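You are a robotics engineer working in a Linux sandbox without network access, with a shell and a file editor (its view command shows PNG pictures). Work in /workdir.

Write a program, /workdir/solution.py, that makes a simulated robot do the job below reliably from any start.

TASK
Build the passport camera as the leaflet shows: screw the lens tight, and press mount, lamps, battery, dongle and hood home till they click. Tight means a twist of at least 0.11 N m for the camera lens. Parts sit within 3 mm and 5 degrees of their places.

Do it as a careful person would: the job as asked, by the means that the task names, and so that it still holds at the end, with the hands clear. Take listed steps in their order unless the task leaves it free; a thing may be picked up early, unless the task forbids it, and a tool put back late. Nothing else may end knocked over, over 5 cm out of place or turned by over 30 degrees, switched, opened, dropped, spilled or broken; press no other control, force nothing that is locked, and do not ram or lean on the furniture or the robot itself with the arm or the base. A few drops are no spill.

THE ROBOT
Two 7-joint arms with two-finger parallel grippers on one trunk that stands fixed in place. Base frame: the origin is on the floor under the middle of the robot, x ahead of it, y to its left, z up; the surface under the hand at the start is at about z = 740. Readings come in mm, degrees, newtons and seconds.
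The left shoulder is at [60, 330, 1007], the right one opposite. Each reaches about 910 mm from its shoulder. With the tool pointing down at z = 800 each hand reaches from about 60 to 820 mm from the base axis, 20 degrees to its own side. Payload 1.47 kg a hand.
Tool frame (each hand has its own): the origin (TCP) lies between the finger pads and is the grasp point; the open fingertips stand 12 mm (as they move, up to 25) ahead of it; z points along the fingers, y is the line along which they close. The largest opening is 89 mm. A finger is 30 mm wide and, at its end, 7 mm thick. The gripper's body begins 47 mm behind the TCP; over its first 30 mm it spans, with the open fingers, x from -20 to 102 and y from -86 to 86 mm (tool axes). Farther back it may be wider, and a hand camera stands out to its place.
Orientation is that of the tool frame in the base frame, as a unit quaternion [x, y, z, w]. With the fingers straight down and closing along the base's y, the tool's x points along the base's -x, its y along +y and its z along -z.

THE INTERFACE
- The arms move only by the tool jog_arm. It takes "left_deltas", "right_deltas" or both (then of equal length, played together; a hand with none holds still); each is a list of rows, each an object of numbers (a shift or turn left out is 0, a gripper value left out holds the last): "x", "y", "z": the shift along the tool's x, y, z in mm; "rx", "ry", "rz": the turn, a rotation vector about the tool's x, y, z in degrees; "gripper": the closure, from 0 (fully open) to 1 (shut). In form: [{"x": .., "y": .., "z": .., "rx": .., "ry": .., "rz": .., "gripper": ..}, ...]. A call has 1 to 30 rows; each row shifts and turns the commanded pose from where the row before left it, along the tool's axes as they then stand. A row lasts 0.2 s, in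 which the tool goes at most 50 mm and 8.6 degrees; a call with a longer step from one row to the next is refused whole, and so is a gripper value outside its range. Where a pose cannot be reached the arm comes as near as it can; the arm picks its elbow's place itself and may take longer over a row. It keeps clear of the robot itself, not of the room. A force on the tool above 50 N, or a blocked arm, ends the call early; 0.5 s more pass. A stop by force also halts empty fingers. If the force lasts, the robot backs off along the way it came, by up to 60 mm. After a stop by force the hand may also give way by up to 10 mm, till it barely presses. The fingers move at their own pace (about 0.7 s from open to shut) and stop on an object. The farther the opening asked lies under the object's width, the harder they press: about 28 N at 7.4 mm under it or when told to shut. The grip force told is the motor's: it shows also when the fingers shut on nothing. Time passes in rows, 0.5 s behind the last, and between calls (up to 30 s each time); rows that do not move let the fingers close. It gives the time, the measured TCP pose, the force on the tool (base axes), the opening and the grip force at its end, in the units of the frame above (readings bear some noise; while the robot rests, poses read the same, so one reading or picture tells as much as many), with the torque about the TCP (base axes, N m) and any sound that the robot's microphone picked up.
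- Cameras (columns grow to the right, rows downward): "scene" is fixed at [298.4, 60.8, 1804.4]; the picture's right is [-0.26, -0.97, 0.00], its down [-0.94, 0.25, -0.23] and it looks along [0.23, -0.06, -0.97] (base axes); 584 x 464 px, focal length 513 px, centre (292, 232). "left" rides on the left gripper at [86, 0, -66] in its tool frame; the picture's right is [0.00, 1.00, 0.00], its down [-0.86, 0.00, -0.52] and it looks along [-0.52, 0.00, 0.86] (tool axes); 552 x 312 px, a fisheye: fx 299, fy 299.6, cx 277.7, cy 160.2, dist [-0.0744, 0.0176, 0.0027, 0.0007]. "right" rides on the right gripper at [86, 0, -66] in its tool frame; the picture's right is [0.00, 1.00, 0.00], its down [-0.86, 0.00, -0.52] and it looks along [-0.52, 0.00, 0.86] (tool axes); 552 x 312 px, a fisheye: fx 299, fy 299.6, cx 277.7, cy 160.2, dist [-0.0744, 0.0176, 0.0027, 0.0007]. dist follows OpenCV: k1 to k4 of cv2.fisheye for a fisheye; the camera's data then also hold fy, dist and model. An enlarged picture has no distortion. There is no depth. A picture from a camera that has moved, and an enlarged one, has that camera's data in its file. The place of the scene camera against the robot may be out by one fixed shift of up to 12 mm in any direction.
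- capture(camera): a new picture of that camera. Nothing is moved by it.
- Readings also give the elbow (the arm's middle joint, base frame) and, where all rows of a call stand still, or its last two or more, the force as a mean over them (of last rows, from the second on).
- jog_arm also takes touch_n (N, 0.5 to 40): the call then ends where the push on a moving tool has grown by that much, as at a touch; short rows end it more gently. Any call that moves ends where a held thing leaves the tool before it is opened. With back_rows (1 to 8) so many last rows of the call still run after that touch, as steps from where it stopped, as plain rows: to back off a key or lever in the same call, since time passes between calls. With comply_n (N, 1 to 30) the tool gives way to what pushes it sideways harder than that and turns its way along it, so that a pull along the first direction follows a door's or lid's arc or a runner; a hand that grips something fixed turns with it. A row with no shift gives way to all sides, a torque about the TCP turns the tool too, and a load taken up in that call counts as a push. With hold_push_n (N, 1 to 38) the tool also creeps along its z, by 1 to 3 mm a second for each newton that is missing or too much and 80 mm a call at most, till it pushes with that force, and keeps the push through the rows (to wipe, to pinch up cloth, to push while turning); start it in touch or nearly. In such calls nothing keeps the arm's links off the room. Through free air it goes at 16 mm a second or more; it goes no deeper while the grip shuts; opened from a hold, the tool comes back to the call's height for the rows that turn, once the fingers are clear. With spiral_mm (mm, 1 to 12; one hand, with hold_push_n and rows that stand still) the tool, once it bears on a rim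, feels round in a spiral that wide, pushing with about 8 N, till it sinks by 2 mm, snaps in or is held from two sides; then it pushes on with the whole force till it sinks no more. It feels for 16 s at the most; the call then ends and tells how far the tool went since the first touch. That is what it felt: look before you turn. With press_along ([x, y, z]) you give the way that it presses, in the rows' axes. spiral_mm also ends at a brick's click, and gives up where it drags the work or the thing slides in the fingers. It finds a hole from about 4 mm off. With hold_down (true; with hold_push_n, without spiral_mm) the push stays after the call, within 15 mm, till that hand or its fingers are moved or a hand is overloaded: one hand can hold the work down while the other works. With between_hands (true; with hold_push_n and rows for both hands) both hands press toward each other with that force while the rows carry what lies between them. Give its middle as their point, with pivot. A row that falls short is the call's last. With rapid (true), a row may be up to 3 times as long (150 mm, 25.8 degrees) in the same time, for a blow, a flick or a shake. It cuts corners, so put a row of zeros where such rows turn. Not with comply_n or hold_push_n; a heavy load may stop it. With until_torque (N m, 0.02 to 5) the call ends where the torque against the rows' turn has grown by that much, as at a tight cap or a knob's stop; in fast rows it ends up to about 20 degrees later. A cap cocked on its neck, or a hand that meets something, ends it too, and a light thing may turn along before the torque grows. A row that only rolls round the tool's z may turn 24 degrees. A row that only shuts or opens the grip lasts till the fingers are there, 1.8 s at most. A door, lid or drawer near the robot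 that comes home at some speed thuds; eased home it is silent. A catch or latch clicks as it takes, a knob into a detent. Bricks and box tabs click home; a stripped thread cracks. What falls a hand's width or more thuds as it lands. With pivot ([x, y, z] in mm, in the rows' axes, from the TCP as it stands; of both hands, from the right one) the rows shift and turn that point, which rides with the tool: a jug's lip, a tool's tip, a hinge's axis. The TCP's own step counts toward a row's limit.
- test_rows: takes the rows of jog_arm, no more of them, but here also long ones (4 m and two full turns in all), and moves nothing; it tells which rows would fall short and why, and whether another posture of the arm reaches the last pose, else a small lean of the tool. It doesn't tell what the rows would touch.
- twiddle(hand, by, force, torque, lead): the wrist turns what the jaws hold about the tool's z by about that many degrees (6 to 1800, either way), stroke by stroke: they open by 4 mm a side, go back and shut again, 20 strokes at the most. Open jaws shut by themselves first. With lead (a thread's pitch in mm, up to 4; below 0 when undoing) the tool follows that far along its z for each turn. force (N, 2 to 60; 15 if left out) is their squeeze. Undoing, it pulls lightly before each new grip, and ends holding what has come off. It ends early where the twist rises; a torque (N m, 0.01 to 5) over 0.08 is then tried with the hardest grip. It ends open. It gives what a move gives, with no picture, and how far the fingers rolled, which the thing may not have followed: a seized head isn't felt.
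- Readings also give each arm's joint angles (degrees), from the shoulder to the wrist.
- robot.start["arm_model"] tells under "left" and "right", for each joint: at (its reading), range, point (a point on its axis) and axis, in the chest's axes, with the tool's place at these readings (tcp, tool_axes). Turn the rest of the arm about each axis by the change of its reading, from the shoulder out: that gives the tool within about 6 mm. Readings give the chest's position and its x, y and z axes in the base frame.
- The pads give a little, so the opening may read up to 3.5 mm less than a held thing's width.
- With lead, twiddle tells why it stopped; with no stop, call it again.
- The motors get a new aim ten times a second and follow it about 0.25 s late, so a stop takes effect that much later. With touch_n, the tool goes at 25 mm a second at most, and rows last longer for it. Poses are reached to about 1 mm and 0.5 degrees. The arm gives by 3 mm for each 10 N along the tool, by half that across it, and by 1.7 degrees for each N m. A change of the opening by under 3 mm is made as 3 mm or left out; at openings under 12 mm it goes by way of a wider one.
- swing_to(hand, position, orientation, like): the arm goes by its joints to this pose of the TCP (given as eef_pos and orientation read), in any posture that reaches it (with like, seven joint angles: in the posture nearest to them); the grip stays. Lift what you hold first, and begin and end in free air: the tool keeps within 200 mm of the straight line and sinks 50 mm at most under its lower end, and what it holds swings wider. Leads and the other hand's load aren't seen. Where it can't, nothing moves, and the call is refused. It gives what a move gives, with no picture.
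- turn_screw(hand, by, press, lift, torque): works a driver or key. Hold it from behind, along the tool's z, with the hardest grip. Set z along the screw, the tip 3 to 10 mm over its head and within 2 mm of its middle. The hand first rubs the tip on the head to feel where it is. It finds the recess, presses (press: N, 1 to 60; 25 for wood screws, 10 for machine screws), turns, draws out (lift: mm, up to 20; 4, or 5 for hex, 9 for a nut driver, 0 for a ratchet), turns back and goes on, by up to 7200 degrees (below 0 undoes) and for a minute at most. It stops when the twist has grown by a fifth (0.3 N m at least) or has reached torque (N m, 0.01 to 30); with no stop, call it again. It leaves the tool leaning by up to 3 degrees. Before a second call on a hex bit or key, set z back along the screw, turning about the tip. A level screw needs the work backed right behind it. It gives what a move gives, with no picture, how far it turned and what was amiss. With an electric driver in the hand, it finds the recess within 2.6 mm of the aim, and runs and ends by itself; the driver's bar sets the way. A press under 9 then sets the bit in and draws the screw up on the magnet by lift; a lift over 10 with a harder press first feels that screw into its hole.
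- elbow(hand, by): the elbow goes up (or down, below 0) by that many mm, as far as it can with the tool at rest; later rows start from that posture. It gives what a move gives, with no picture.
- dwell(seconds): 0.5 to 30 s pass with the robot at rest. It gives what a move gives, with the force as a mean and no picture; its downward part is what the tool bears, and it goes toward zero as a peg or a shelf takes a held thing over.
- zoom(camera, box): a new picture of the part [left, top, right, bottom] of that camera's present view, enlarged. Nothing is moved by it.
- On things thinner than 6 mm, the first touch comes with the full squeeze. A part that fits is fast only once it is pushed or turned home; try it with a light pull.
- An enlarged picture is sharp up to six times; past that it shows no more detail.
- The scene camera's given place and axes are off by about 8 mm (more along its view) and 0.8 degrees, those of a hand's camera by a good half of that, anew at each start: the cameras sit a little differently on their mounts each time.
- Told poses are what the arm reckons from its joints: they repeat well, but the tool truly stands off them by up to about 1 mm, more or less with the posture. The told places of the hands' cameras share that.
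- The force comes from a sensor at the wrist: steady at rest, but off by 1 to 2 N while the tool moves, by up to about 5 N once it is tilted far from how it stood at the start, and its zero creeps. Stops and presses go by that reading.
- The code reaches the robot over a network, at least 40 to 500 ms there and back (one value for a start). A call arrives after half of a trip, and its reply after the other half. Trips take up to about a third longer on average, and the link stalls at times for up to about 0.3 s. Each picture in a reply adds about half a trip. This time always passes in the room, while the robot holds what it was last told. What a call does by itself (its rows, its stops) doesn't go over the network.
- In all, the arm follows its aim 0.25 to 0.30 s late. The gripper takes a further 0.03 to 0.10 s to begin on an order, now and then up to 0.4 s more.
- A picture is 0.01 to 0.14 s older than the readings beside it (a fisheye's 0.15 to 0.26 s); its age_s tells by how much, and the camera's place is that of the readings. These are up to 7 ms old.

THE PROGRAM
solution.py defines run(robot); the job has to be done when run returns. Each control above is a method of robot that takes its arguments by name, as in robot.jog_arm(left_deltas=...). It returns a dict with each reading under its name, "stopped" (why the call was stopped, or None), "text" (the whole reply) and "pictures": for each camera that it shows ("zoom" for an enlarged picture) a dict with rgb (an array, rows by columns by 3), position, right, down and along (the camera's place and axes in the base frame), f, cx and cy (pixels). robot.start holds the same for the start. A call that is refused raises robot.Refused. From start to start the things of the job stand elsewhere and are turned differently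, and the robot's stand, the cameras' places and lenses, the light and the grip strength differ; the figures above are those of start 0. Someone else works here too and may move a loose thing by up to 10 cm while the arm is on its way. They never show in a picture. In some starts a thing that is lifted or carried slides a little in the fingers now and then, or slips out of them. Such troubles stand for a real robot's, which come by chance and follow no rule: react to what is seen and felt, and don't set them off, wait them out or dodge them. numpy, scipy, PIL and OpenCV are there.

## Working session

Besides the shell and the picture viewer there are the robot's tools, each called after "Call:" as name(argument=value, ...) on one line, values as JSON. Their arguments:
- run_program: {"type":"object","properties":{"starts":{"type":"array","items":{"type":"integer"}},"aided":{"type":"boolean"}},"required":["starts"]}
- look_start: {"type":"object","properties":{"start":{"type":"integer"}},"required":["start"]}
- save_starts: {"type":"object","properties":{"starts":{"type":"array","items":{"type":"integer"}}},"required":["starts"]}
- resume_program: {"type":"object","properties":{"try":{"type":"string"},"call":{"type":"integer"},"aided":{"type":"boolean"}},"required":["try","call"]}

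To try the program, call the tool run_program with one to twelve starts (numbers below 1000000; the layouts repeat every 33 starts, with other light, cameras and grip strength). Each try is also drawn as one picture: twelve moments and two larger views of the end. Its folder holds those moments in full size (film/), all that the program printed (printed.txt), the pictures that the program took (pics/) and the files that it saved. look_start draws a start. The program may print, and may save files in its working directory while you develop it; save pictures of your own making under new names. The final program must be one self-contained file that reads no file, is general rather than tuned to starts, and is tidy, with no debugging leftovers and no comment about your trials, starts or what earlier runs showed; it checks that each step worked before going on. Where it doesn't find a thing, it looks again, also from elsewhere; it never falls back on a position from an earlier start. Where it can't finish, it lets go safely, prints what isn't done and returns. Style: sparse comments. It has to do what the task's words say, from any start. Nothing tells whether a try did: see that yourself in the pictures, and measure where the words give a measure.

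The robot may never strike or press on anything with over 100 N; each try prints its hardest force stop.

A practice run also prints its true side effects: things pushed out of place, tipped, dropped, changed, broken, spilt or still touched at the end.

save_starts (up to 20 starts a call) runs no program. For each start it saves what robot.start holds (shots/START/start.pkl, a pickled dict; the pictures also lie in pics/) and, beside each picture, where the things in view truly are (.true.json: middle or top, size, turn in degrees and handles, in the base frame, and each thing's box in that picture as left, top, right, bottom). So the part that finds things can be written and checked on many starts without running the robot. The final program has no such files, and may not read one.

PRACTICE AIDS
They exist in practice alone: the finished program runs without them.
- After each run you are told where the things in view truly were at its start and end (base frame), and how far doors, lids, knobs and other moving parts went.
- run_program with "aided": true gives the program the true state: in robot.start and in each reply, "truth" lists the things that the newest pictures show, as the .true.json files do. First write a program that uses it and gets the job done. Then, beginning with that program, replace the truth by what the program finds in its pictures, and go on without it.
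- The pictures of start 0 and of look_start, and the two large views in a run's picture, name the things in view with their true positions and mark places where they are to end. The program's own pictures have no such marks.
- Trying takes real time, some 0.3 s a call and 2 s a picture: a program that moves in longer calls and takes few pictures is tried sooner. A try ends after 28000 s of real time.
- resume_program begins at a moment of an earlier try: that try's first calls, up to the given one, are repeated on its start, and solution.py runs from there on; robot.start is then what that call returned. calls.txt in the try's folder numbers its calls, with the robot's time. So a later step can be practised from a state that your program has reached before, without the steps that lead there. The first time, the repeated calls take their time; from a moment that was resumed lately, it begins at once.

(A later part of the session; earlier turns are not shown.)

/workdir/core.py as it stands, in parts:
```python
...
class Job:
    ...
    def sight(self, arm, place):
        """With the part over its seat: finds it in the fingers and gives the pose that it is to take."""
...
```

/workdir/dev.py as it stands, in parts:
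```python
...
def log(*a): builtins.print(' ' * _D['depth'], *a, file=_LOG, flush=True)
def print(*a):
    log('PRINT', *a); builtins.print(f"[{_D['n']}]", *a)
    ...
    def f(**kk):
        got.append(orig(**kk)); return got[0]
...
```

View /workdir/v/d.png

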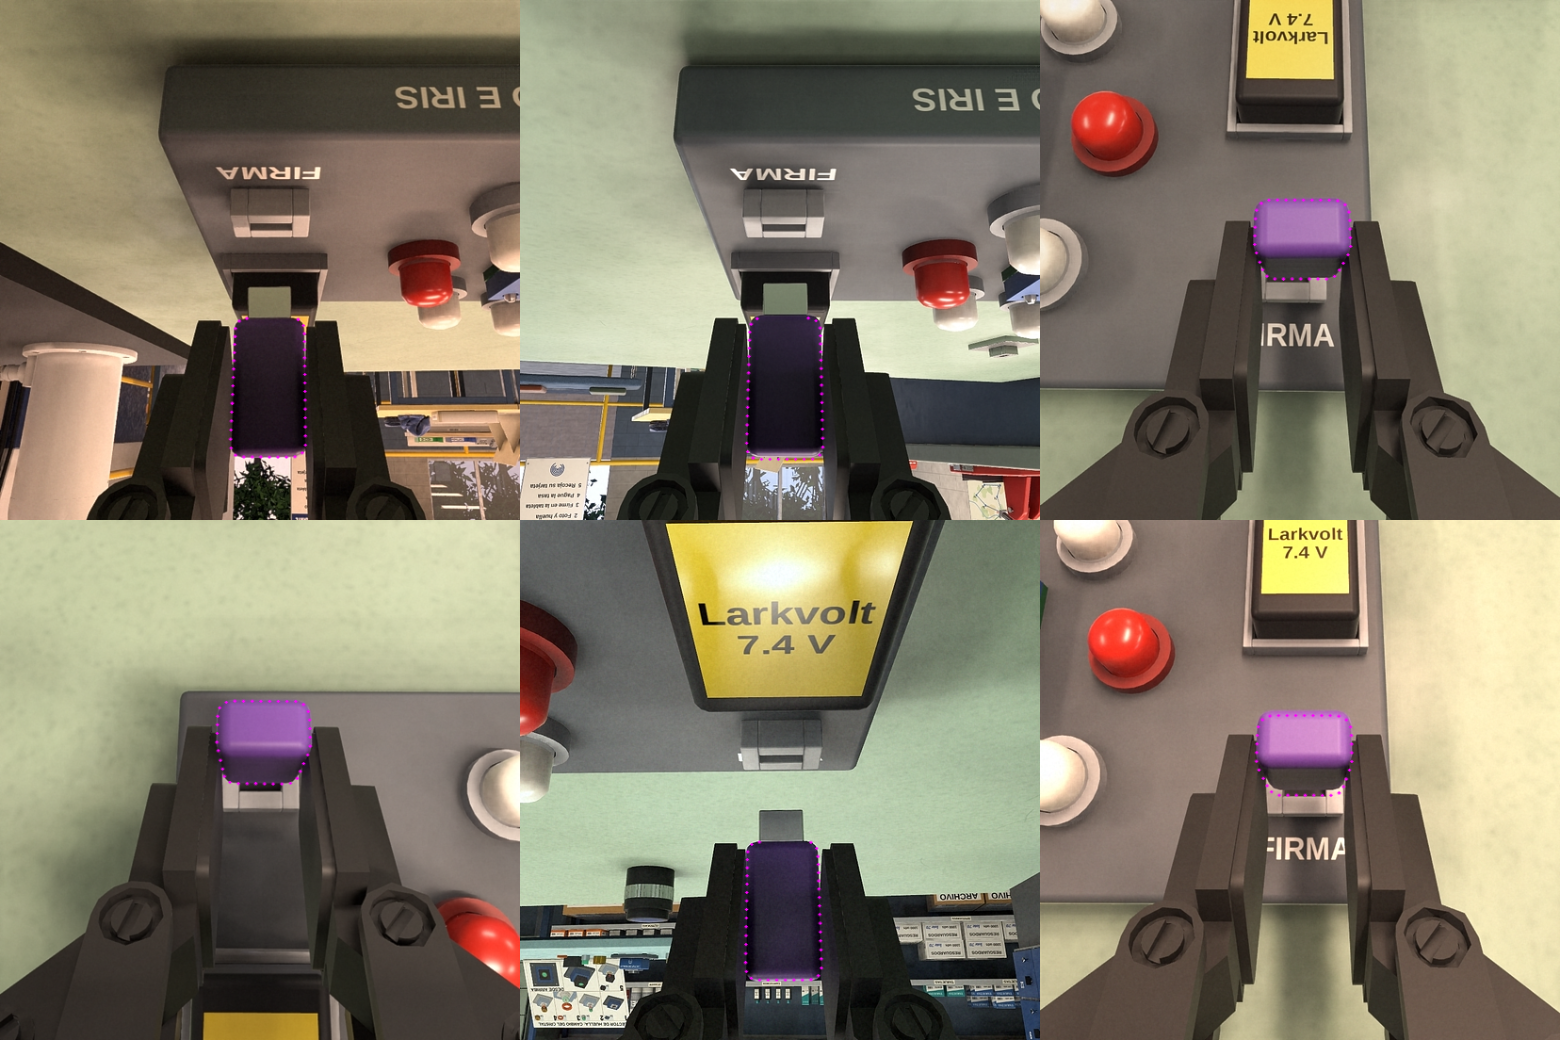

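```bash
cd /workdir && cat > t16.py <<'E'
import glob,re
for d in sorted(glob.glob('runs/01[789]*')):
    L=open(d+'/log.txt').read().split('\n')
    for i,l in enumerate(L):
        if l.strip().startswith('sight('):
            fits=[]
            j=i+2
            while j<len(L) and L[j].strip().startswith('fit '):
                fits.append(L[j].strip());j+=1
            held=[f for f in fits if f.split()[1]==fits[0].split()[1]]
            if len(held)>1:
                sh=[float(f.split()[-1]) for f in held]
                if max(sh[1:])>sh[0]+0.05:
                    print(d[5:],' | '.join(re.sub(r'\s+',' ',f[4:]) for f in held)[:260]); print('      ',re.sub(r'.*hold','hold',L[j])[:150])
E
python t16.py
```

```text
018_start10 battery moved [ 1.8 0.7 -0.4] turn [-0.4 1.1 0. ] share 0.57 | battery moved [ 1.7 0.7 -0.6] turn [-0.4 1. 0. ] share 0.55 | battery moved [ 2.1 0.7 -2.7] turn [ 2.1 -6. 0. ] share 1.00
       hold <-13.1,0.0,36.0 y0 p16> at <403.3,5.2,789.3 yaw19.5 z0.994> TRUE [402.0, 5.0, 800.0] yaw-161.0 tilt6 z[788.0, 813.0] housing <473.6,62.1,740.0 ya
018_start5 emitter moved [ 0.3 0.1 -0. ] turn [-0. 0.1 0. ] share 0.42 | emitter moved [ 0.2 -0. -0.2] turn [-0.1 0.2 0. ] share 0.40 | emitter moved [-0.6 -0.5 -2.3] turn [-0.1 0.3 -0. ] share 0.68
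       hold <-9.8,0.1,37.6 y15 p14> at <618.4,7.0,789.6 yaw15.1 z1.000> TRUE [619.0, 8.0, 802.0] yaw-168.0 tilt0 z[792.0, 812.0] housing <530.5,19.2,740.0 ya
018_start6 emitter moved [-0.4 -0.1 -0.4] turn [-0.1 0.2 -0. ] share 0.59 | emitter moved [-0.7 -0.5 -1.2] turn [-0.5 0.8 -0. ] share 0.61 | emitter moved [-0.8 -0.7 -1.4] turn [-0.7 1.3 -0. ] share 0.66
       hold <-14.0,-0.1,34.8 y14 p22> at <684.6,50.1,791.3 yaw15.0 z1.000> TRUE [684.0, 50.0, 802.0] yaw-7.0 tilt0 z[791.0, 812.0] housing <684.8,-41.2,740.0
018_start6 dongle moved [0.5 0. 0.6] turn [-0. 0.5 -0. ] share 0.54 | dongle moved [1.3 0. 0.6] turn [ 0. -0.5 -0. ] share 0.67 | dongle moved [ 1.4 -0. 0.4] turn [-0. -0.7 -0.1] share 0.64
       hold <-12.4,-0.0,42.5 y-90 p0> at <640.0,-129.4,792.7 yaw89.7 z1.000> TRUE [640.0, -129.0, 813.0] yaw90.0 tilt0 z[790.0, 835.0] housing <684.4,-40.9,7
018_start6 dongle moved [ 0. -0. 0.] turn [ 0. 0. -0.] share 0.61 | dongle moved [-0.8 -0. -0.2] turn [ 0. 1.3 -0. ] share 0.70 | dongle moved [-0.8 -0.1 -0.1] turn [-0. 1.2 -0. ] share 0.70
       hold <-12.3,-0.0,42.5 y-90 p0> at <639.2,-127.8,791.4 yaw89.9 z1.000> TRUE [639.0, -128.0, 811.0] yaw90.0 tilt1 z[789.0, 833.0] housing <684.3,-40.5,7
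018_start6 dongle moved [-0.3 0. -0.1] turn [-0. 0.5 -0. ] share 0.67 | dongle moved [-0.4 -0. -0. ] turn [-0.1 0.6 -0. ] share 0.67 | dongle moved [-1. 0. 0.1] turn [ 0. 1.5 -0. ] share 0.73
       hold <-12.6,0.0,42.3 y-90 p0> at <639.2,-128.4,791.9 yaw90.0 z1.000> TRUE [639.0, -129.0, 812.0] yaw90.0 tilt2 z[790.0, 834.0] housing <684.2,-40.2,74
018_start7 pod moved [-0.4 0.1 0. ] turn [-0.1 -0.2 0. ] share 0.44 | pod moved [ 0.1 -0.2 1.4] turn [-0.5 -0.9 0. ] share 0.66 | pod moved [ 0.2 -0.3 1.5] turn [-0.7 -1.2 0. ] share 0.66
       hold <-13.0,0.1,33.4 y-43 p15> at <748.4,16.7,793.8 yaw15.2 z1.000> TRUE [747.0, 17.0, 803.0] yaw-82.0 tilt0 z[793.0, 813.0] housing <686.7,-10.8,740.
018_start7 pod moved [-0. -0.1 0. ] turn [ 0. -0. -0.] share 0.26 | pod moved [ 0. -0.1 0. ] turn [ 0. -0. -0.] share 0.26 | pod moved [ 0.2 -1. -0.4] turn [ 0.1 -0.1 0. ] share 0.48
       hold <-0.5,0.9,33.3 y30 p-0> at <626.7,21.1,791.1 yaw0.0 z1.000> TRUE [627.0, 22.0, 802.0] yaw-135.0 tilt0 z[792.0, 812.0] housing <686.0,-10.1,740.0 
018_start8 pod moved [ 0.1 -0.1 0.1] turn [-0.1 0.1 0. ] share 0.58 | pod moved [ 0.3 -0. 0.4] turn [-0.1 0.1 0. ] share 0.65 | pod moved [0.5 0.2 0.6] turn [ 0.1 -0.1 0. ] share 0.68
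       hold <0.2,0.1,34.1 y-0 p-0> at <426.7,68.0,792.9 yaw45.1 z1.000> TRUE [426.0, 68.0, 803.0] yaw34.0 tilt0 z[793.0, 813.0] housing <433.8,24.5,740.0 yaw
018_start9 emitter moved [-0.1 -0.2 -0. ] turn [0. 0. 0.] share 0.44 | emitter moved [-0.1 -0.2 -0. ] turn [-0. 0. 0.] share 0.44 | emitter moved [-0.1 -0.3 -0.1] turn [-0.2 0.2 0. ] share 0.58
       hold <-8.4,0.1,34.8 y0 p14> at <680.6,64.5,792.4 yaw44.8 z1.000> TRUE [681.0, 64.0, 803.0] yaw-84.0 tilt0 z[793.0, 813.0] housing <660.0,-22.7,740.0 y
019_start10 mount moved [0.8 0.2 0.4] turn [ 0.1 -0.3 -0. ] share 0.19 | mount moved [0.8 0.2 0.4] turn [ 0.2 -0.5 -0. ] share 0.18 | mount moved [1.4 0.8 4.8] turn [-0.2 0.8 0.1] share 0.35
       hold <-9.6,-0.2,23.2 y-0 p23> at <505.4,72.3,796.1 yaw19.3 z1.000> TRUE [507.0, 72.0, 805.0] yaw20.0 tilt13 z[792.0, 819.0] housing <474.6,61.9,740.0 
019_start10 pod moved [ 0.3 0.2 -0. ] turn [-0. 0. -0.] share 0.40 | pod moved [0.6 0.3 0.3] turn [-0.1 0.1 -0. ] share 0.47 | pod moved [1. 0.5 1. ] turn [-0.4 0.7 -0. ] share 0.45
       hold <0.6,0.0,32.8 y15 p-0> at <483.0,129.7,791.0 yaw14.7 z1.000> TRUE [483.0, 130.0, 801.0] yaw-119.0 tilt0 z[791.0, 812.0] housing <473.2,61.9,740.0
019_start10 pod moved [ 0.4 0.2 -0. ] turn [-0. 0.1 0. ] share 0.35 | pod moved [0.7 0.3 0.5] turn [-0.2 0.3 -0. ] share 0.45 | pod moved [1. 0.5 1. ] turn [-0.5 0.9 0. ] share 0.44
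       hold <0.8,0.0,33.3 y-0 p-0> at <476.3,18.3,792.2 yaw29.8 z1.000> TRUE [477.0, 18.0, 802.0] yaw-114.0 tilt0 z[792.0, 813.0] housing <473.8,62.1,740.0 y
019_start10 dongle moved [-0.3 0.5 -0.8] turn [-0.1 -0. 0. ] share 0.19 | dongle moved [-0.6 1.9 -1.5] turn [-0.7 -0.2 0. ] share 0.40 | dongle moved [-0.9 2.6 -1.4] turn [-1.2 -0.4 0. ] share 0.36
       hold <10.1,0.1,46.8 y90 p0> at <375.4,77.2,790.6 yaw19.1 z1.000> TRUE [376.0, 75.0, 814.0] yaw19.0 tilt0 z[792.0, 836.0] housing <473.2,62.5,740.0 yaw
019_start11 pod moved [0. 0. 0.3] turn [ 0.4 -0.4 0. ] share 0.50 | pod moved [0.2 0.3 0.8] turn [ 0.9 -0.9 -0. ] share 0.59 | pod moved [0.2 0.3 1. ] turn [ 0.9 -0.9 -0. ] share 0.59
       hold <-19.4,-0.0,31.9 y39 p28> at <707.5,167.9,792.2 yaw0.0 z1.000> TRUE [707.0, 168.0, 802.0] yaw-12.0 tilt0 z[792.0, 812.0] housing <671.1,94.6,740.
019_start11 emitter moved [0.3 0.2 0.1] turn [-0.1 0.1 0. ] share 0.32 | emitter moved [-0.1 -0.1 -1.4] turn [-1.7 1.7 0. ] share 0.66 | emitter moved [-0.3 -0.4 -1.8] turn [-2.2 2.2 0. ] share 0.70
       hold <-18.9,0.1,34.7 y0 p32> at <663.5,184.2,790.5 yaw44.9 z0.999> TRUE [664.0, 184.0, 801.0] yaw-80.0 tilt1 z[790.0, 811.0] housing <671.3,94.6,740.0
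019_start11 battery moved [-0. 0.2 -0.3] turn [-0.1 0.3 0. ] share 0.39 | battery moved [ 1.3 0.1 -2.6] turn [ 0.4 -4.2 0. ] share 1.00
       hold <-9.1,0.0,39.0 y-90 p-0> at <711.1,9.4,790.2 yaw95.0 z0.996> TRUE [710.0, 9.0, 802.0] yaw95.0 tilt4 z[789.0, 814.0] housing <671.6,94.1,740.0 yaw
019_start4 emitter moved [ 0.4 -0.1 -0.1] turn [ 0. 0.1 -0. ] share 0.48 | emitter moved [-0.1 0.1 -1.1] turn [-0. -0. 0.] share 0.68 | emitter moved [-0.2 0.1 -1.3] turn [-0. -0.2 -0. ] share 0.68
       hold <-4.3,-0.0,35.5 y-30 p6> at <558.1,159.9,790.4 yaw15.1 z1.000> TRUE [558.0, 160.0, 801.0] yaw-27.0 tilt0 z[791.0, 812.0] housing <472.5,132.9,740
019_start4 pod moved [0.2 0.1 0. ] turn [-0. 0.1 -0. ] share 0.32 | pod moved [0.4 0.3 0.6] turn [-0.3 0.4 -0. ] share 0.32 | pod moved [0.7 0.4 0.9] turn [-0.3 0.5 0. ] share 0.39
       hold <-0.1,-0.0,34.2 y0 p0> at <519.6,85.9,791.8 yaw30.0 z1.000> TRUE [520.0, 86.0, 802.0] yaw110.0 tilt0 z[792.0, 812.0] housing <473.4,133.3,740.0 y
019_start4 pod moved [-0.2 -0.2 0.2] turn [ 0.1 -0.1 -0. ] share 0.42 | pod moved [0. 0.1 0.8] turn [-0.2 0.2 -0. ] share 0.42 | pod moved [-0.7 0.2 0.4] turn [-0.1 0. -0. ] share 0.55
       hold <0.3,-0.6,32.3 y30 p-0> at <473.2,89.7,791.8 yaw15.0 z1.000> TRUE [473.0, 89.0, 801.0] yaw41.0 tilt0 z[791.0, 812.0] housing <473.5,133.3,740.0 y
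019_start8 pod moved [-0.3 -0.2 0.1] turn [ 0.1 -0.1 -0. ] share 0.38 | pod moved [ 0.1 -0.2 0.4] turn [ 0.2 -0.2 0. ] share 0.45 | pod moved [ 0.6 -0. 1. ] turn [ 0.3 -0.4 -0. ] share 0.48
       hold <-0.5,0.3,31.1 y-0 p-0> at <501.1,-25.8,792.3 yaw30.2 z1.000> TRUE [499.0, -26.0, 802.0] yaw-77.0 tilt0 z[792.0, 812.0] housing <433.2,25.2,740.0
019_start8 pod moved [ 0. -0.1 0.1] turn [-0. 0.1 -0. ] share 0.48 | pod moved [ 0.2 -0.1 0.4] turn [-0.1 0.1 -0. ] share 0.55 | pod moved [0.4 0. 0.6] turn [ 0. 0. -0.] share 0.55
       hold <-0.4,0.1,32.8 y-15 p0> at <469.4,81.3,790.9 yaw45.1 z1.000> TRUE [468.0, 81.0, 801.0] yaw-138.0 tilt0 z[791.0, 811.0] housing <433.2,24.6,740.0 
019_start8 pod moved [-0. -0.2 0.2] turn [-0.1 0.1 0. ] share 0.52 | pod moved [ 0.1 -0.1 0.3] turn [-0.2 0.3 0. ] share 0.65 | pod moved [0.2 0.1 0.5] turn [-0.2 0.2 -0. ] share 0.59
       hold <-0.4,0.1,33.8 y0 p0> at <427.2,68.5,793.7 yaw44.9 z1.000> TRUE [426.0, 68.0, 804.0] yaw34.0 tilt0 z[793.0, 814.0] housing <433.4,24.4,740.0 yaw1
019_start8 dongle moved [-0. 0. -0.] turn [-0. 0. 0.] share 0.38 | dongle moved [-0.1 0.5 -0. ] turn [-0.4 0. -0. ] share 0.43 | dongle moved [ 0.3 2.4 -0.1] turn [-1.4 0.2 -0. ] share 0.52
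       hold <10.1,0.1,46.0 y90 p0> at <350.8,81.6,791.9 yaw-6.7 z1.000> TRUE [350.0, 78.0, 816.0] yaw-6.0 tilt1 z[794.0, 838.0] housing <432.9,25.4,740.0 yaw
```

```bash
cd /workdir && awk '/==== INSTALL mount/,/==== DONE mount/' runs/019_start10/log.txt | grep -v "^ *fit \|capture\|zoom" | sed 's/  */ /g' | cut -c1-175 | head -150
```

```text
 ==== INSTALL mount [-30. 0. 30.] after call 55
 take( mount<682.6,476.1,740.0 yaw120.0 z1.000> (-30.00 0.00 30))
 choose -> (Plan(4.5 l <682.6,476.1,764.2 y30 p0> w52 o66 -> <502.6,71.6,770.0 yaw19.5 z1.000>) True) 
 #56 88s L jog_arm 17r g66 => <682.6,476.5,812.7 y30 p-0> w65.9 F[0.1, 0.1, 0.0] 
 examine( L mount<682.6,476.1,740.0 yaw120.0 z1.000>)
 -> None mount<681.5,474.7,739.6 yaw-141.0 z1.000>TRUE [681.0, 474.0, 747.0] yaw39.0 tilt0 z[740.0, 754.0]
 choose -> (Plan(3.7 l <681.5,474.7,763.8 y39 p0> w52 o66 -> <502.6,71.6,770.0 yaw-160.5 z1.000>) True) 
 #58 90s L jog_arm 6r g66 => <682.0,474.5,813.2 y39 p-0> w65.9 F[0.0, 0.2, 0.1] 
 #59 93s L jog_arm 14r touch_n=5 => <681.6,474.2,763.2 y39 p-0> w65.9 F[0.0, 0.2, 0.0] 
 #60 95s L jog_arm 1r g44 => <681.6,474.2,764.3 y39 p-0> w51.9 F[0.2, 0.1, 0.1] 
 -> (Plan(3.7 l <681.5,474.7,763.8 y39 p0> w52 o66 -> <502.6,71.6,770.0 yaw-160.5 z1.000>) True) 
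 insert( L <502.6,71.6,770.0 yaw-160.5 z1.000> (-30.00 0.00 30))
 !! MOVED lens mount [681.0, 473.0, 747.0] yaw39.0 -> [622.0, 324.0, 753.0] yaw32.0 tilt10
 #61 98s L jog_arm 20r => <595.9,280.7,817.9 y30 p0> w42.9 F[0.4, 0.1, 0.3] 12 : the held thing left the tool
 SETBACK in insert: the part slipped out of the fingers
 PRINT Looking again: the part slipped out of the fingers
 empty_hands()
 #62 100s L jog_arm 5r => <595.4,280.7,842.6 y30 p0> w44.9 F[-0.1, 0.1, 0.0] 
 prepare()
 survey()
 #63 104s L jog_arm 19r g89 => <405.3,160.3,1079.6 y-0 p31> w88.9 F[0.0, 0.3, -0.2] 
 #64 105s L jog_arm 2r g89 => <405.4,160.2,1079.8 y0 p31> w88.9 F[0.0, 0.2, 0.0] 
 #66 107s L jog_arm 8r g89 => <555.3,220.4,1080.0 y0 p31> w88.9 F[0.1, 0.3, 0.0] 
 #68 110s L jog_arm 8r g89 => <694.5,159.8,1080.0 y0 p36> w88.9 F[0.0, 0.1, 0.0] 
 park( L)
 #70 115s L jog_arm 24r => <329.9,529.6,959.2 y30 p0> w88.9 F[0.2, -0.1, 0.0] 
 #71 120s R jog_arm 20r g89 => <404.9,-159.6,1079.9 y-0 p31> w88.9 F[-0.7, 0.3, 1.0] 
 #72 121s R jog_arm 2r g89 => <404.9,-159.9,1079.9 y-0 p31> w88.9 F[-0.7, 0.3, 1.1] 
 #74 123s R jog_arm 8r g89 => <555.4,-220.4,1080.1 y-0 p31> w88.9 F[-0.8, 0.2, 1.0] 
 #76 126s R jog_arm 8r g89 => <695.2,-159.5,1079.7 y0 p36> w88.9 F[-0.8, 0.4, 1.0] 
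 -> None housing <474.1,62.8,740.0 yaw-160.5 z1.000> loose hoo(693,370):0.75 emi(644,-264):0.69 emi(502,-152):0.67 don(638,-164):0.67 mou(623,324):0.55 bat(810,-260):0.48 fil(
 ==== INSTALL mount [-30. 0. 30.] after call 77
 take( mount<622.9,324.0,740.0 yaw30.0 z1.000> (-30.00 0.00 30))
 choose -> (Plan(14.3 l <621.9,325.7,768.7 y-60 p38> w52 o59 -> <440.0,360.0,740.0 yaw60.0 z1.000>) False) 
 park( R)
 #78 139s R jog_arm 24r => <330.2,-530.7,960.1 y-30 p0> w88.9 F[-0.1, 0.1, -0.1] 
 #79 144s L jog_arm 23r g59 => <621.4,325.2,818.1 y-60 p38> w58.9 F[0.3, 0.2, -0.1] J[ 109 -54 -114 120 -23 25 -61] 
 examine( L mount<622.9,324.0,740.0 yaw30.0 z1.000>)
 -> None mount<621.4,324.0,740.0 yaw29.6 z1.000>TRUE [622.0, 324.0, 753.0] yaw32.0 tilt10 z[740.0, 766.0]
 choose -> (Plan(6.6 l <621.2,323.9,765.9 y30 p-7> w52 o66 -> <502.3,72.8,770.0 yaw19.5 z1.000>) True) 
 #81 149s L jog_arm 19r g66 => <621.1,323.6,815.6 y29 p-7> w65.9 F[0.1, 0.2, -0.1] J[ 149 -38 -143 97 -21 59 43] 
 examine( L mount<621.4,324.0,740.0 yaw29.6 z1.000>)
 -> None mount<618.9,322.8,740.0 yaw32.2 z1.000>TRUE [622.0, 324.0, 753.0] yaw32.0 tilt10 z[740.0, 766.0]
 choose -> (Plan(5.4 l <618.7,322.7,765.8 y32 p-7> w52 o66 -> <502.3,72.8,770.0 yaw19.5 z1.000>) True) 
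 #83 150s L jog_arm 2r g66 => <617.8,322.7,815.6 y32 p-7> w65.9 F[0.1, 0.2, -0.1] J[ 149 -37 -143 98 -21 58 45] 
 #84 153s L jog_arm 14r touch_n=5 => <619.8,322.8,770.5 y32 p-7> w65.9 F[0.0, 0.2, 1.4] J[ 148 -43 -143 98 -26 55 48] 14 : TOUCH
 SETBACK in take: the fingers met something over the mount
 PRINT Looking again: the fingers met something over the mount
 empty_hands()
 #85 155s L jog_arm 5r => <620.4,322.6,795.1 y32 p-7> w65.9 F[0.1, 0.1, -0.2] J[ 147 -41 -141 98 -25 57 48] 
 prepare()
 survey()
 #86 158s L jog_arm 11r => <618.6,321.5,1079.8 y32 p-7> w65.9 F[0.1, 0.3, -0.2] J[ 150 -30 -134 65 -16 98 43] 
 #87 161s L jog_arm 12r g89 => <354.7,289.6,1078.9 y-0 p31> w88.9 F[0.0, 0.2, 0.1] J[ 149 72 -156 153 34 68 -22] 
 #88 165s L swing_to position=(355.00 290.00 1080.00) => <354.8,290.2,1080.3 y-0 p31> w88.9 F[0.1, 0.0, 0.0] J[ 29 -64 -11 154 -23 62 28] 
 #89 166s L jog_arm 1r g89 => <354.7,290.1,1080.2 y0 p31> w88.9 F[0.1, 0.0, -0.1] 
 #91 168s L jog_arm 8r g89 => <504.9,349.9,1079.5 y0 p31> w88.9 F[0.1, 0.1, -0.1] 
 #93 171s L jog_arm 8r g89 => <644.8,289.5,1079.9 y-0 p36> w88.9 F[-0.1, 0.1, -0.1] 
 #95 174s R jog_arm 16r g89 => <354.7,-290.3,1080.1 y-0 p31> w88.9 F[-0.7, 0.4, 0.9] 
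 #96 176s R jog_arm 2r g89 => <354.7,-290.5,1080.2 y-0 p31> w88.9 F[-0.7, 0.5, 0.9] 
 #98 178s R jog_arm 8r g89 => <505.3,-349.6,1080.0 y-0 p31> w88.9 F[-0.6, 0.5, 0.9] 
 #100 180s R jog_arm 8r g89 => <645.2,-289.2,1079.7 y-0 p36> w88.9 F[-0.9, 0.4, 1.0] 
 -> None housing <474.7,62.3,740.0 yaw-160.6 z1.000> loose hoo(694,374):0.84 mou(624,326):0.68 emi(639,-263):0.68 don(639,-165):0.61 emi(502,-150):0.60 fil(816,-248):0.47 pod(
 ==== INSTALL mount [-30. 0. 30.] after call 101
 take( mount<624.0,325.6,740.0 yaw120.0 z1.000> (-30.00 0.00 30))
 choose -> (None True) 
 #102 190s L jog_arm 18r g40 => <623.8,325.0,832.0 y-0 p0> w40.2 F[0.2, 0.1, 0.0] 
 examine( L mount<624.0,325.6,740.0 yaw120.0 z1.000>)
 -> None mount<622.2,323.3,740.0 yaw30.3 z1.000>TRUE [623.0, 324.0, 753.0] yaw32.0 tilt10 z[740.0, 766.0]
 choose -> (None True) 
 choose -> (None True) 
 SETBACK in take: no way to take the mount
 PRINT Looking again: no way to take the mount
 empty_hands()
 #104 192s L jog_arm 5r => <623.6,325.2,857.8 y-0 p0> w40.2 F[0.2, 0.1, -0.1] 
 prepare()
 survey()
 #105 197s L jog_arm 21r g89 => <389.1,109.9,1080.2 y0 p31> w88.9 F[0.0, 0.2, -0.1] 
 #106 198s L swing_to position=(390.00 110.00 1080.00) => <390.0,109.7,1080.1 y-0 p31> w88.9 F[0.0, 0.1, 0.1] J[ 18 -37 20 140 -8 51 40] 
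 #107 199s L jog_arm 1r g89 => <390.0,109.8,1080.2 y-0 p31> w88.9 F[-0.1, 0.2, 0.1] 
 #109 201s L jog_arm 8r g89 => <539.9,170.8,1079.8 y0 p31> w88.9 F[0.1, 0.0, -0.1] 
 #111 204s L jog_arm 8r g89 => <679.9,109.5,1079.6 y0 p36> w88.9 F[0.0, 0.2, 0.0] 
 park( L)
 #113 210s L jog_arm 25r => <329.7,529.8,960.2 y30 p-0> w88.9 F[0.2, 0.2, 0.0] 
 #114 213s R jog_arm 12r g89 => <389.0,-110.2,1080.1 y0 p31> w88.9 F[-0.7, 0.5, 0.5] 
 #115 214s R jog_arm 2r g89 => <389.3,-110.4,1080.1 y-0 p31> w88.9 F[-0.7, 0.4, 0.5] 
 #117 216s R jog_arm 8r g89 => <540.1,-170.0,1079.5 y-0 p31> w88.9 F[-0.8, 0.3, 0.5] 
 #119 218s R jog_arm 8r g89 => <680.0,-109.5,1079.7 y0 p36> w88.9 F[-0.9, 0.4, 0.8] 
 -> None housing <473.8,62.8,740.0 yaw-160.5 z1.000> loose hoo(695,374):0.79 emi(503,-149):0.72 don(638,-164):0.70 emi(641,-266):0.68 mou(624,327):0.55 bat(808,-259):0.47 fil(
 ==== INSTALL mount [-30. 0. 30.] after call 120
 take( mount<624.0,327.2,740.0 yaw30.0 z1.000> (-30.00 0.00 30))
 choose -> (None True) 
 park( R)
 #121 230s R jog_arm 25r => <329.5,-529.6,959.7 y-30 p0> w88.9 F[-0.1, 0.0, -0.2] 
 #122 234s L jog_arm 20r g40 => <634.6,324.0,834.4 y-15 p7> w40.6 F[0.1, 0.1, 0.1] 
 examine( L mount<624.0,327.2,740.0 yaw30.0 z1.000>)
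 -> None mount<622.5,323.3,740.0 yaw31.4 z1.000>TRUE [623.0, 324.0, 753.0] yaw32.0 tilt10 z[740.0, 766.0]
 choose -> (Plan(13.2 l <621.5,325.0,768.7 y-59 p38> w52 o59 -> <660.0,240.0,740.0 yaw60.0 z1.000>) False) 
 #124 238s L jog_arm 12r g59 => <620.5,324.9,819.1 y-58 p38> w59.3 F[0.2, 0.2, 0.0] 
 examine( L mount<622.5,323.3,740.0 yaw31.4 z1.000>)
 -> None mount<622.7,325.3,740.1 yaw29.6 z1.000>TRUE [623.0, 324.0, 753.0] yaw32.0 tilt10 z[740.0, 766.0]
 choose -> (Plan(10.4 l <622.4,325.1,768.3 y30 p-22> w52 o66 -> <502.1,72.8,770.0 yaw19.5 z1.000>) True) 
 #126 243s L jog_arm 20r g66 => <622.1,325.5,818.2 y30 p-22> w66.3 F[0.2, 0.3, 0.0] 
 examine( L mount<622.7,325.3,740.1 yaw29.6 z1.000>)
 -> None mount<618.5,321.6,739.9 yaw32.2 z1.000>TRUE [623.0, 324.0, 753.0] yaw32.0 tilt10 z[740.0, 766.0]
 choose -> (Plan(8.6 l <618.3,321.5,765.8 y32 p-7> w52 o66 -> <502.1,72.8,770.0 yaw19.5 z1.000>) True) 
 #128 246s L jog_arm 7r g66 => <617.6,321.9,816.1 y32 p-7> w66.3 F[0.2, 0.1, 0.0] 
 #129 249s L jog_arm 14r touch_n=5 => <619.6,322.0,770.9 y32 p-7> w66.3 F[0.1, 0.1, 1.6] 14 : TOUCH
 SETBACK in take: the fingers met something over the mount
 PRINT Looking again: the fingers met something over the mount
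 empty_hands()
 #130 251s L jog_arm 5r => <619.1,322.4,796.2 y32 p-7> w66.3 F[0.2, 0.2, 0.1] 
 prepare()
 survey()
 #131 254s L jog_arm 11r => <618.7,321.3,1079.5 y32 p-7> w66.3 F[0.2, 0.2, 0.0] 
 #132 257s L jog_arm 12r g89 => <380.3,230.7,1078.3 y-0 p31> w88.9 F[0.1, 0.2, 0.1] 
 #133 258s L jog_arm 2r g89 => <380.1,229.7,1079.7 y-0 p31> w88.9 F[0.2, 0.0, 0.1] 
 #135 260s L jog_arm 8r g89 => <529.9,289.9,1079.7 y0 p31> w88.9 F[0.2, 0.1, 0.2] 
 #137 262s L jog_arm 8r g89 => <670.3,229.4,1079.6 y0 p36> w88.9 F[0.0, 0.2, 0.0] 
 park( L)
 #139 267s L jog_arm 22r => <329.1,529.5,960.9 y30 p-0> w88.9 F[0.2, 0.2, 0.2] 
 #140 272s R jog_arm 18r g89 => <378.4,-229.0,1080.1 y0 p31> w88.9 F[-0.6, 0.2, 0.5] 
 #141 273s R jog_arm 2r g89 => <379.5,-229.7,1080.2 y0 p31> w88.9 F[-0.8, 0.3, 0.6] 
 #143 275s R jog_arm 8r g89 => <529.6,-289.6,1080.3 y0 p31> w88.9 F[-0.6, 0.2, 0.5] 
 #145 277s R jog_arm 8r g89 => <669.5,-229.0,1079.9 y0 p36> w88.9 F[-0.6, 0.4, 0.6] 
 -> None housing <475.3,61.8,740.0 yaw-160.5 z1.000> loose hoo(695,374):0.78 emi(641,-266):0.68 don(639,-165):0.66 emi(505,-150):0.65 mou(626,326):0.64 fil(658,-39):0.46 len(6
 ==== INSTALL mount [-30. 0. 30.] after call 146
 take( mount<626.3,326.2,740.0 yaw30.0 z1.000> (-30.00 0.00 30))
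 choose -> (None True) 
 park( R)
 #147 288s R jog_arm 22r => <329.5,-529.9,959.6 y-30 p0> w88.9 F[0.0, 0.1, -0.2] 
 #148 293s L jog_arm 20r g40 => <637.3,324.3,834.4 y-15 p7> w40.6 F[0.2, 0.0, 0.2] 
 examine( L mount<626.3,326.2,740.0 yaw30.0 z1.000>)
 -> None mount<621.2,325.5,740.0 yaw32.4 z1.000>TRUE [624.0, 324.0, 753.0] yaw31.0 tilt10 z[740.0, 766.0]
 choose -> (Plan(7.1 l <621.5,325.7,768.2 y32 p22> w52 o66 -> <503.6,71.8,770.0 yaw19.5 z1.000>) True) 
 #150 296s L jog_arm 11r g66 => <621.1,326.4,818.3 y32 p22> w66.3 F[0.0, 0.0, 0.1] 
 examine( L mount<621.2,325.5,740.0 yaw32.4 z1.000>)
 -> None mount<622.8,323.4,740.0 yaw32.1 z1.000>TRUE [624.0, 324.0, 753.0] yaw31.0 tilt10 z[740.0, 766.0]
 choose -> (Plan(7.0 l <623.1,323.6,768.1 y32 p22> w52 o66 -> <503.6,71.8,770.0 yaw19.5 z1.000>) True) 
 #152 297s L jog_arm 3r g66 => <622.8,324.6,818.4 y32 p22> w66.3 F[0.1, 0.0, 0.2] 
 #153 301s L jog_arm 14r touch_n=5 => <623.4,324.7,768.6 y32 p22> w66.3 F[0.1, -0.1, 0.0] 
 #154 302s L jog_arm 1r g44 => <624.1,324.8,769.8 y32 p22> w52.3 F[-0.1, 0.2, 3.3] 
 -> (Plan(7.0 l <623.1,323.6,768.1 y32 p22> w52 o66 -> <503.6,71.8,770.0 yaw19.5 z1.000>) True) 
 insert( L <503.6,71.8,770.0 yaw19.5 z1.000> (-30.00 0.00 30))
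 #155 306s L jog_arm 15r => <505.6,72.1,821.2 y19 p22> w52.3 F[0.1, 0.1, -0.5] J[ 96 31 -61 130 19 23 44] 
 sight( L (-30.00 0.00 30))
 -> <502.9,71.9,769.9 yaw19.5 z1.000> hold <-9.6,-0.2,23.2 y-0 p23> at <505.4,72.3,796.1 yaw19.3 z1.000> TRUE [507.0, 72.0, 805.0] yaw20.0 tilt13 z[792.0, 819.0] housing <474.
 #157 307s L jog_arm 2r => <503.4,72.1,812.4 y19 p23> w52.3 F[0.1, 0.0, -0.5] 
 #158 310s L jog_arm 15r touch_n=4.00 => <502.2,71.0,799.7 y19 p23> w52.3 F[-1.2, -2.3, 0.2] 11 : TOUCH
 #159 312s L jog_arm 5r hold_push_n=5 => <502.2,71.1,799.4 y19 p23> w52.3 F[-3.2, -1.4, 4.9] 
```

```bash
cd /workdir && for d in runs/01[2-9]*; do grep -B1 "left the tool" $d/log.txt | sed 's/  */ /g' | cut -c1-150 | sed "s/^/${d:5} /"; done | grep -v -e "--$"; cat runs/019_start10/printed.txt | head -20
```

```text
012_start3  #305 666s L jog_arm 0.0 => <665.3,156.9,862.6 y-15 p1> w36.8 F[-3.6, 0.3, 20.3] heard: snap
012_start3  #306 668s L jog_arm 0.0 => <665.4,157.7,862.8 y-15 p0> w39.7 F[-0.3, 0.4, 0.9] stopped in row 5 (left hand): the held thing left the tool; the comman
014_start1  M [0.01, 0.41, 0.68] j7 -48.7
014_start1  #350 696s R jog_arm 3r hold_push_n=12 => <624.9,40.9,803.5 y91 p0> w41.3 F[0.9, 0.0, 1.4] 3 : the held thing left the tool
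017_start7  #69 131s L jog_arm 5r hold_push_n=30 => <708.0,9.8,810.7 y-15 p15> w15.7 F[-6.0, 1.9, 31.3] heard: snap
017_start7  #70 133s L jog_arm 5r hold_push_n=2 => <708.5,8.7,812.0 y-15 p14> w18.9 F[-0.7, -0.2, 0.8] 5 : the held thing left the tool
018_start10  !! MOVED flash pod [551.0, -180.0, 750.0] yaw-143.0 -> [523.0, -125.0, 753.0] yaw-135.0 tilt36
018_start10  #222 396s R jog_arm 13r => <509.8,-70.9,823.8 y38 p0> w0.0 F[-0.1, 0.5, -0.2] 9 : the held thing left the tool
018_start10  !! MOVED camera battery [381.0, -160.0, 751.0] yaw-180.0 -> [393.0, -170.0, 751.0] yaw151.0 tilt0
018_start10  #438 809s R jog_arm 12r => <382.9,-146.6,825.0 y1 p0> w8.6 F[0.0, 0.3, -0.1] 6 : the held thing left the tool
018_start5  #424 924s L jog_arm 5r hold_push_n=2 => <560.6,15.8,863.8 y-45 p0> w36.4 F[-0.2, -0.8, 3.1] 
018_start5  #425 925s L jog_arm 5r => <561.1,16.6,872.5 y-45 p0> w40.4 F[-1.0, -0.2, 0.0] 2 : the held thing left the tool
019_start10  !! MOVED lens mount [681.0, 473.0, 747.0] yaw39.0 -> [622.0, 324.0, 753.0] yaw32.0 tilt10
019_start10  #61 98s L jog_arm 20r => <595.9,280.7,817.9 y30 p0> w42.9 F[0.4, 0.1, 0.3] 12 : the held thing left the tool
019_start10  !! MOVED iris emitter [503.0, -153.0, 750.0] yaw81.0 -> [594.0, -91.0, 750.0] yaw-6.0 tilt0
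019_start10  #213 417s R jog_arm 18r => <586.4,-29.5,825.5 y35 p-0> w11.3 F[0.2, 0.0, 0.0] 13 : the held thing left the tool
019_start11  !! MOVED signing dongle [649.0, -156.0, 746.0] yaw85.0 -> [427.0, -140.0, 746.0] yaw93.0 tilt90
019_start11  #381 710s R jog_arm 14r => <440.5,-139.9,795.7 y-0 p0> w10.8 F[0.3, -0.2, 0.1] 14 : the held thing left the tool
019_start11  #486 996s L jog_arm 5r hold_push_n=2 => <668.8,121.6,862.9 y-0 p0> w36.0 F[1.5, -2.1, 3.4] 
019_start11  #487 997s L jog_arm 5r => <667.9,123.2,875.3 y-0 p-0> w39.6 F[0.0, -0.5, 0.1] 3 : the held thing left the tool
019_start8  #425 840s L jog_arm 5r hold_push_n=18 => <461.4,20.0,863.0 y-30 p1> w38.1 F[-1.2, 0.2, 18.3] heard: snap
019_start8  #426 842s L jog_arm 5r hold_push_n=2 => <460.6,21.7,863.1 y-30 p0> w40.2 F[0.1, 0.4, 1.0] 5 : the held thing left the tool
[61] Looking again: the part slipped out of the fingers
[84] Looking again: the fingers met something over the mount
[103] Looking again: no way to take the mount
[129] Looking again: the fingers met something over the mount
[213] Looking again: the part slipped out of the fingers
[518] The camera is built.
calls 518 time 1069.3
```

```bash
cd /workdir && grep -h -B7 -A6 "enclosed(" runs/019*/log.txt | sed 's/  */ /g' | cut -c1-150; awk '/==== INSTALL lens/,/==== DONE lens/' runs/019_start4/log.txt | grep -v "^ *fit \|capture\|zoom" | sed 's/  */ /g' | cut -c1-210 | tail -42
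```

```text
 #149 270s R jog_arm 5r hold_push_n=5 => <703.5,166.4,806.6 y45 p39> w18.8 F[0.2, -0.1, 5.1] 
 #150 272s R jog_arm 5r hold_push_n=4 => <703.5,166.4,806.6 y45 p39> w18.8 F[0.5, 0.1, 4.4] 
 #151 279s R jog_arm 30r hold_push_n=4 => <703.5,166.4,806.6 y45 p39> w18.8 F[1.0, 0.7, 3.5] 
 #152 280s R jog_arm 5r hold_push_n=8 => <703.6,166.6,806.5 y45 p39> w18.8 F[0.5, 0.2, 7.8] 
 #153 282s R jog_arm 5r hold_push_n=14 => <703.9,166.8,806.4 y45 p40> w18.8 F[-1.4, -1.4, 13.9] 
 #154 284s R jog_arm 5r hold_push_n=20 => <703.6,166.6,806.2 y45 p40> w18.8 F[-0.6, -0.7, 19.8] 
 #155 285s R jog_arm 5r hold_push_n=2 => <703.4,166.5,806.5 y45 p39> w18.8 F[2.5, 1.4, 3.5] 
 enclosed(R)
 #156 286s R jog_arm 2r => <703.5,166.5,806.6 y45 p39> w18.8 F[2.6, 1.6, 1.1] 
 #157 288s R jog_arm 3r => <703.8,166.2,806.6 y45 p39> w18.8 F[2.3, 3.1, 1.2] 
 #158 289s R jog_arm 3r => <703.5,166.4,806.6 y45 p39> w18.8 F[5.1, 1.9, 0.4] 
 #159 290s R jog_arm 3r => <703.6,166.4,806.6 y45 p39> w18.8 F[2.8, 1.8, 1.0] 
 -> False 
 #160 291s R jog_arm 2r => <702.5,165.8,815.3 y45 p38> w18.8 F[0.2, -0.1, 0.0] 
--
 #165 298s R jog_arm 5r hold_push_n=5 => <703.7,166.6,806.7 y45 p38> w18.8 F[1.1, 0.7, 4.5] 
 #166 300s R jog_arm 5r hold_push_n=4 => <703.7,166.5,806.7 y45 p38> w18.8 F[1.4, 1.0, 3.6] 
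 #167 307s R jog_arm 30r hold_push_n=4 => <703.8,166.7,806.7 y45 p38> w18.8 F[0.4, 0.0, 4.5] 
 #168 308s R jog_arm 5r hold_push_n=8 => <703.5,166.6,806.6 y45 p38> w18.8 F[0.9, 0.2, 7.7] 
 #169 310s R jog_arm 5r hold_push_n=14 => <704.1,166.7,806.3 y45 p39> w18.8 F[-0.3, -0.7, 13.5] 
 #170 312s R jog_arm 5r hold_push_n=20 => <703.7,166.6,806.2 y45 p40> w18.8 F[-0.3, -0.2, 19.6] 
 #171 314s R jog_arm 5r hold_push_n=2 => <703.5,166.5,806.5 y45 p38> w18.8 F[3.2, 2.1, 3.4] 
 enclosed(R)
 #172 315s R jog_arm 2r => <703.7,166.5,806.6 y45 p38> w18.8 F[2.8, 2.0, 1.0] 
 #173 316s R jog_arm 3r => <703.9,166.3,806.6 y45 p38> w18.8 F[2.2, 3.0, 0.9] 
 #174 317s R jog_arm 3r => <703.6,166.5,806.6 y45 p38> w18.8 F[5.5, 2.2, 0.6] 
 #175 318s R jog_arm 3r => <703.6,166.4,806.6 y45 p38> w18.8 F[5.3, 3.7, 0.4] 
 -> False 
 #176 320s R jog_arm 2r => <702.5,165.8,815.0 y45 p38> w18.8 F[0.3, 0.1, -0.3] 
--
 #181 326s R jog_arm 5r hold_push_n=5 => <703.7,166.4,806.7 y45 p38> w18.8 F[-0.1, -0.1, 4.9] 
 #182 328s R jog_arm 5r hold_push_n=4 => <703.7,166.5,806.8 y45 p38> w18.8 F[0.0, 0.1, 4.2] 
 #183 335s R jog_arm 30r hold_push_n=4 => <703.7,166.4,806.8 y45 p38> w18.8 F[1.0, 1.0, 3.2] 
 #184 336s R jog_arm 5r hold_push_n=8 => <703.7,166.4,806.7 y45 p38> w18.8 F[0.0, 0.2, 7.5] 
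 #185 338s R jog_arm 5r hold_push_n=14 => <704.0,166.6,806.3 y45 p38> w18.8 F[-0.6, 0.4, 13.3] 
 #186 340s R jog_arm 5r hold_push_n=20 => <703.9,166.6,806.1 y45 p39> w18.8 F[-0.8, -0.4, 19.7] 
 #187 342s R jog_arm 5r hold_push_n=2 => <703.8,166.5,806.4 y45 p38> w18.8 F[1.4, 1.0, 4.4] 
 enclosed(R)
 #188 343s R jog_arm 2r => <703.8,166.6,806.5 y45 p38> w18.8 F[2.3, 1.7, 1.0] 
 #189 344s R jog_arm 3r => <703.9,166.3,806.5 y45 p38> w18.8 F[1.8, 3.1, 0.9] 
 #190 345s R jog_arm 3r => <703.6,166.6,806.5 y45 p38> w18.8 F[4.7, 1.8, 0.5] 
 #191 346s R jog_arm 3r => <703.7,166.6,806.5 y45 p38> w18.8 F[2.5, 1.6, 0.9] 
 -> False 
 #192 348s R jog_arm 2r => <702.6,165.8,814.8 y45 p37> w18.8 F[0.1, 0.1, -0.2] 
--
 #197 354s R jog_arm 5r hold_push_n=5 => <703.6,166.7,806.4 y45 p38> w18.8 F[-0.2, -0.1, 5.1] 
 #198 356s R jog_arm 5r hold_push_n=4 => <703.6,166.7,806.5 y45 p38> w18.8 F[0.1, 0.1, 4.3] 
 #199 363s R jog_arm 30r hold_push_n=4 => <703.7,166.7,806.3 y45 p37> w18.8 F[1.1, 0.6, 3.3] 
 #200 365s R jog_arm 5r hold_push_n=8 => <703.8,166.8,806.3 y45 p38> w18.8 F[0.3, 0.1, 7.3] 
 #201 366s R jog_arm 5r hold_push_n=14 => <704.3,166.9,806.1 y45 p38> w18.8 F[-1.9, -0.5, 13.4] 
 #202 368s R jog_arm 5r hold_push_n=20 => <703.6,166.6,806.0 y45 p39> w18.8 F[-0.4, -0.1, 19.4] 
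 #203 370s R jog_arm 5r hold_push_n=2 => <703.6,166.6,806.4 y45 p38> w18.8 F[2.3, 1.7, 3.3] 
 enclosed(R)
 #204 371s R jog_arm 2r => <703.6,166.7,806.4 y45 p37> w18.8 F[2.6, 2.0, 1.1] 
 #205 372s R jog_arm 3r => <703.8,166.4,806.4 y45 p38> w18.8 F[1.9, 3.5, 1.0] 
 #206 373s R jog_arm 3r => <703.4,166.7,806.4 y45 p38> w18.8 F[5.0, 2.1, 0.6] 
 #207 374s R jog_arm 3r => <703.5,166.7,806.4 y45 p37> w18.8 F[2.7, 2.2, 1.0] 
 -> False 
 #208 376s R jog_arm 2r => <702.0,165.7,814.7 y45 p37> w18.8 F[0.1, 0.2, -0.1] 
 #348 686s L jog_arm 3r g29 => <501.1,141.9,872.9 y-30 p0> w28.8 F[0.1, -0.9, 0.1] 
 #350 687s L jog_arm 2r => <500.2,142.4,858.1 y-30 p-0> w28.8 F[0.0, -0.6, 0.3] 
 #351 690s L jog_arm 11r touch_n=4.00 => <500.8,142.1,849.8 y-30 p-0> w28.8 F[-0.1, -0.7, 0.8] 8 : TOUCH
 #352 691s L jog_arm 5r hold_push_n=5 => <500.7,142.2,849.7 y-30 p0> w28.8 F[-0.6, -0.7, 5.2] 
 #353 693s L jog_arm 5r hold_push_n=2 => <500.5,142.3,849.8 y-30 p-0> w29.2 F[-0.1, -0.8, 3.0] 
 #354 695s L jog_arm 5r => <500.0,142.4,874.4 y-30 p-0> w28.8 F[-0.2, -0.9, 0.3] 
 -> 2.32 
 screw( (-30.00 0.00 38.60))
 #355 698s L jog_arm 10r g56 => <500.5,142.2,859.1 y-68 p-0> w56.0 F[0.0, -0.7, 0.2] 
 #357 699s L jog_arm 2r => <500.6,142.1,855.1 y-68 p-0> w56.0 F[0.0, -0.7, 0.4] 
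 #358 703s L jog_arm 13r touch_n=5 => <501.2,143.1,809.3 y-68 p-0> w56.0 F[-0.1, -0.5, 0.7] 
 #359 704s L jog_arm 2r g54 => <500.8,142.1,809.3 y-68 p-0> w52.8 F[-0.3, -0.6, 0.6] 
 #360 705s L jog_arm 1r g0 => <501.1,142.2,809.3 y-68 p-0> w41.6 F[-0.1, -0.5, 0.7] 
 #361 706s L jog_arm 1r g54 => <501.1,142.2,809.3 y-68 p-0> w53.6 F[-0.2, -0.6, 0.6] 
 #362 710s L jog_arm 16r g54 => <501.0,142.2,809.3 y22 p0> w53.6 F[-0.2, -0.6, 0.3] 
 #363 712s L jog_arm 1r g0 => <500.9,142.4,809.3 y22 p0> w41.6 F[0.2, -0.7, 0.3] 
 #364 713s L jog_arm 1r g54 => <500.9,142.4,809.3 y22 p0> w53.6 F[-0.1, -0.8, 0.3] 
 #365 714s L jog_arm 2r g54 => <500.9,142.4,809.3 y22 p0> w53.6 F[-0.1, -0.6, 0.3] 
 #366 722s L twiddle by=600 force=3 torque=0.18 lead=1.00 => <501.2,142.5,808.9 y142 p-0> w41.6 F[-0.1, -1.1, 0.9] J[ -24 23 48 125 -26 42 -177] heard: pop | fingers rolled: 240.0 | strokes: 2 | stopped: it has
 #367 724s L jog_arm 1r g60 => <501.3,142.7,809.3 y142 p-0> w59.6 F[0.0, -1.0, 0.6] J[ -26 24 50 125 -27 43 -176] heard: snap
 #368 727s L jog_arm 13r => <501.4,142.5,808.8 y-132 p-0> w59.6 F[0.1, -1.0, 0.2] 
 #369 733s L jog_arm 25r g54 => <500.8,142.1,810.8 y22 p0> w53.6 F[0.1, -0.9, 0.3] 
 #370 764s L twiddle by=600 force=3 torque=0.18 lead=1.00 => <501.0,142.6,810.6 y142 p0> w62.0 F[0.1, -0.8, 0.2] J[ -27 25 52 124 -28 44 -176] fingers rolled: 600.0 | strokes: 4
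 #371 766s L jog_arm 1r g60 => <501.0,142.6,810.5 y142 p0> w58.8 F[0.2, -0.8, 0.2] J[ -27 25 52 124 -28 44 -176] 
 #372 769s L jog_arm 13r => <500.5,142.1,810.1 y-132 p0> w58.8 F[0.3, -0.8, 0.5] 
 #373 775s L jog_arm 25r g54 => <500.3,142.0,810.3 y22 p-0> w54.0 F[0.3, -0.8, 0.2] 
 #374 792s L twiddle by=600 force=3 torque=0.18 lead=1.00 => <500.6,142.1,810.1 y-157 p0> w62.0 F[0.3, -0.9, 0.3] J[ -14 20 38 125 -18 41 -121] fingers rolled: 189.0 | strokes: 3 | stopped: the twist at the wri
 #375 793s L jog_arm 1r g60 => <500.6,142.1,810.1 y-157 p0> w62.0 F[0.2, -1.0, 0.4] 
 #376 796s L jog_arm 13r => <501.1,142.3,809.9 y-126 p0> w58.8 F[0.2, -0.9, 0.4] 
 #377 802s L jog_arm 25r g54 => <501.1,142.8,810.3 y22 p0> w54.0 F[0.3, -0.9, 0.1] 
 #378 814s L twiddle by=600 force=3 torque=0.18 lead=1.00 => <500.4,142.5,810.8 y18 p-0> w62.0 F[0.3, -0.7, 0.2] J[ 13 16 10 126 -4 39 44] fingers rolled: 1.0 | strokes: 2 | stopped: the twist at the wrist rose
 #379 815s L jog_arm 1r g60 => <500.4,142.5,810.8 y18 p-0> w58.8 F[0.1, -0.8, 0.2] 
 #380 817s L jog_arm 6r => <499.8,142.4,865.8 y18 p-0> w58.8 F[-0.1, -0.9, 0.1] 
 press( lens (-30.00 0.00 38.60))
 #381 820s L jog_arm 7r g29 => <501.2,142.5,872.2 y-0 p0> w28.8 F[-0.1, -0.9, 0.0] 
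 #383 821s L jog_arm 2r => <501.1,142.8,857.8 y-0 p0> w28.8 F[-0.3, -1.0, 0.1] 
 #384 824s L jog_arm 11r touch_n=4.00 => <501.3,142.7,846.4 y0 p0> w29.2 F[-0.1, -0.6, 0.7] 11 : TOUCH
 #385 826s L jog_arm 5r hold_push_n=5 => <501.3,142.7,846.3 y0 p0> w29.2 F[-0.5, -0.7, 5.0] 
 #386 828s L jog_arm 5r hold_push_n=2 => <501.4,142.7,846.4 y0 p0> w29.2 F[-0.6, -0.3, 2.7] 
 #387 830s L jog_arm 5r => <500.7,142.9,870.2 y0 p-0> w28.8 F[0.2, -0.8, 0.1] 
 -> -1.08 
 ==== DONE lens TRUE [501.0, 143.0, 800.0] yaw-166.0 tilt0 z[778.0, 822.0] want [500.7 142.6 778.6] TRUE [472.0, 134.0, 760.0] yaw-163.0 tilt0 z[740.0, 781.0]
```

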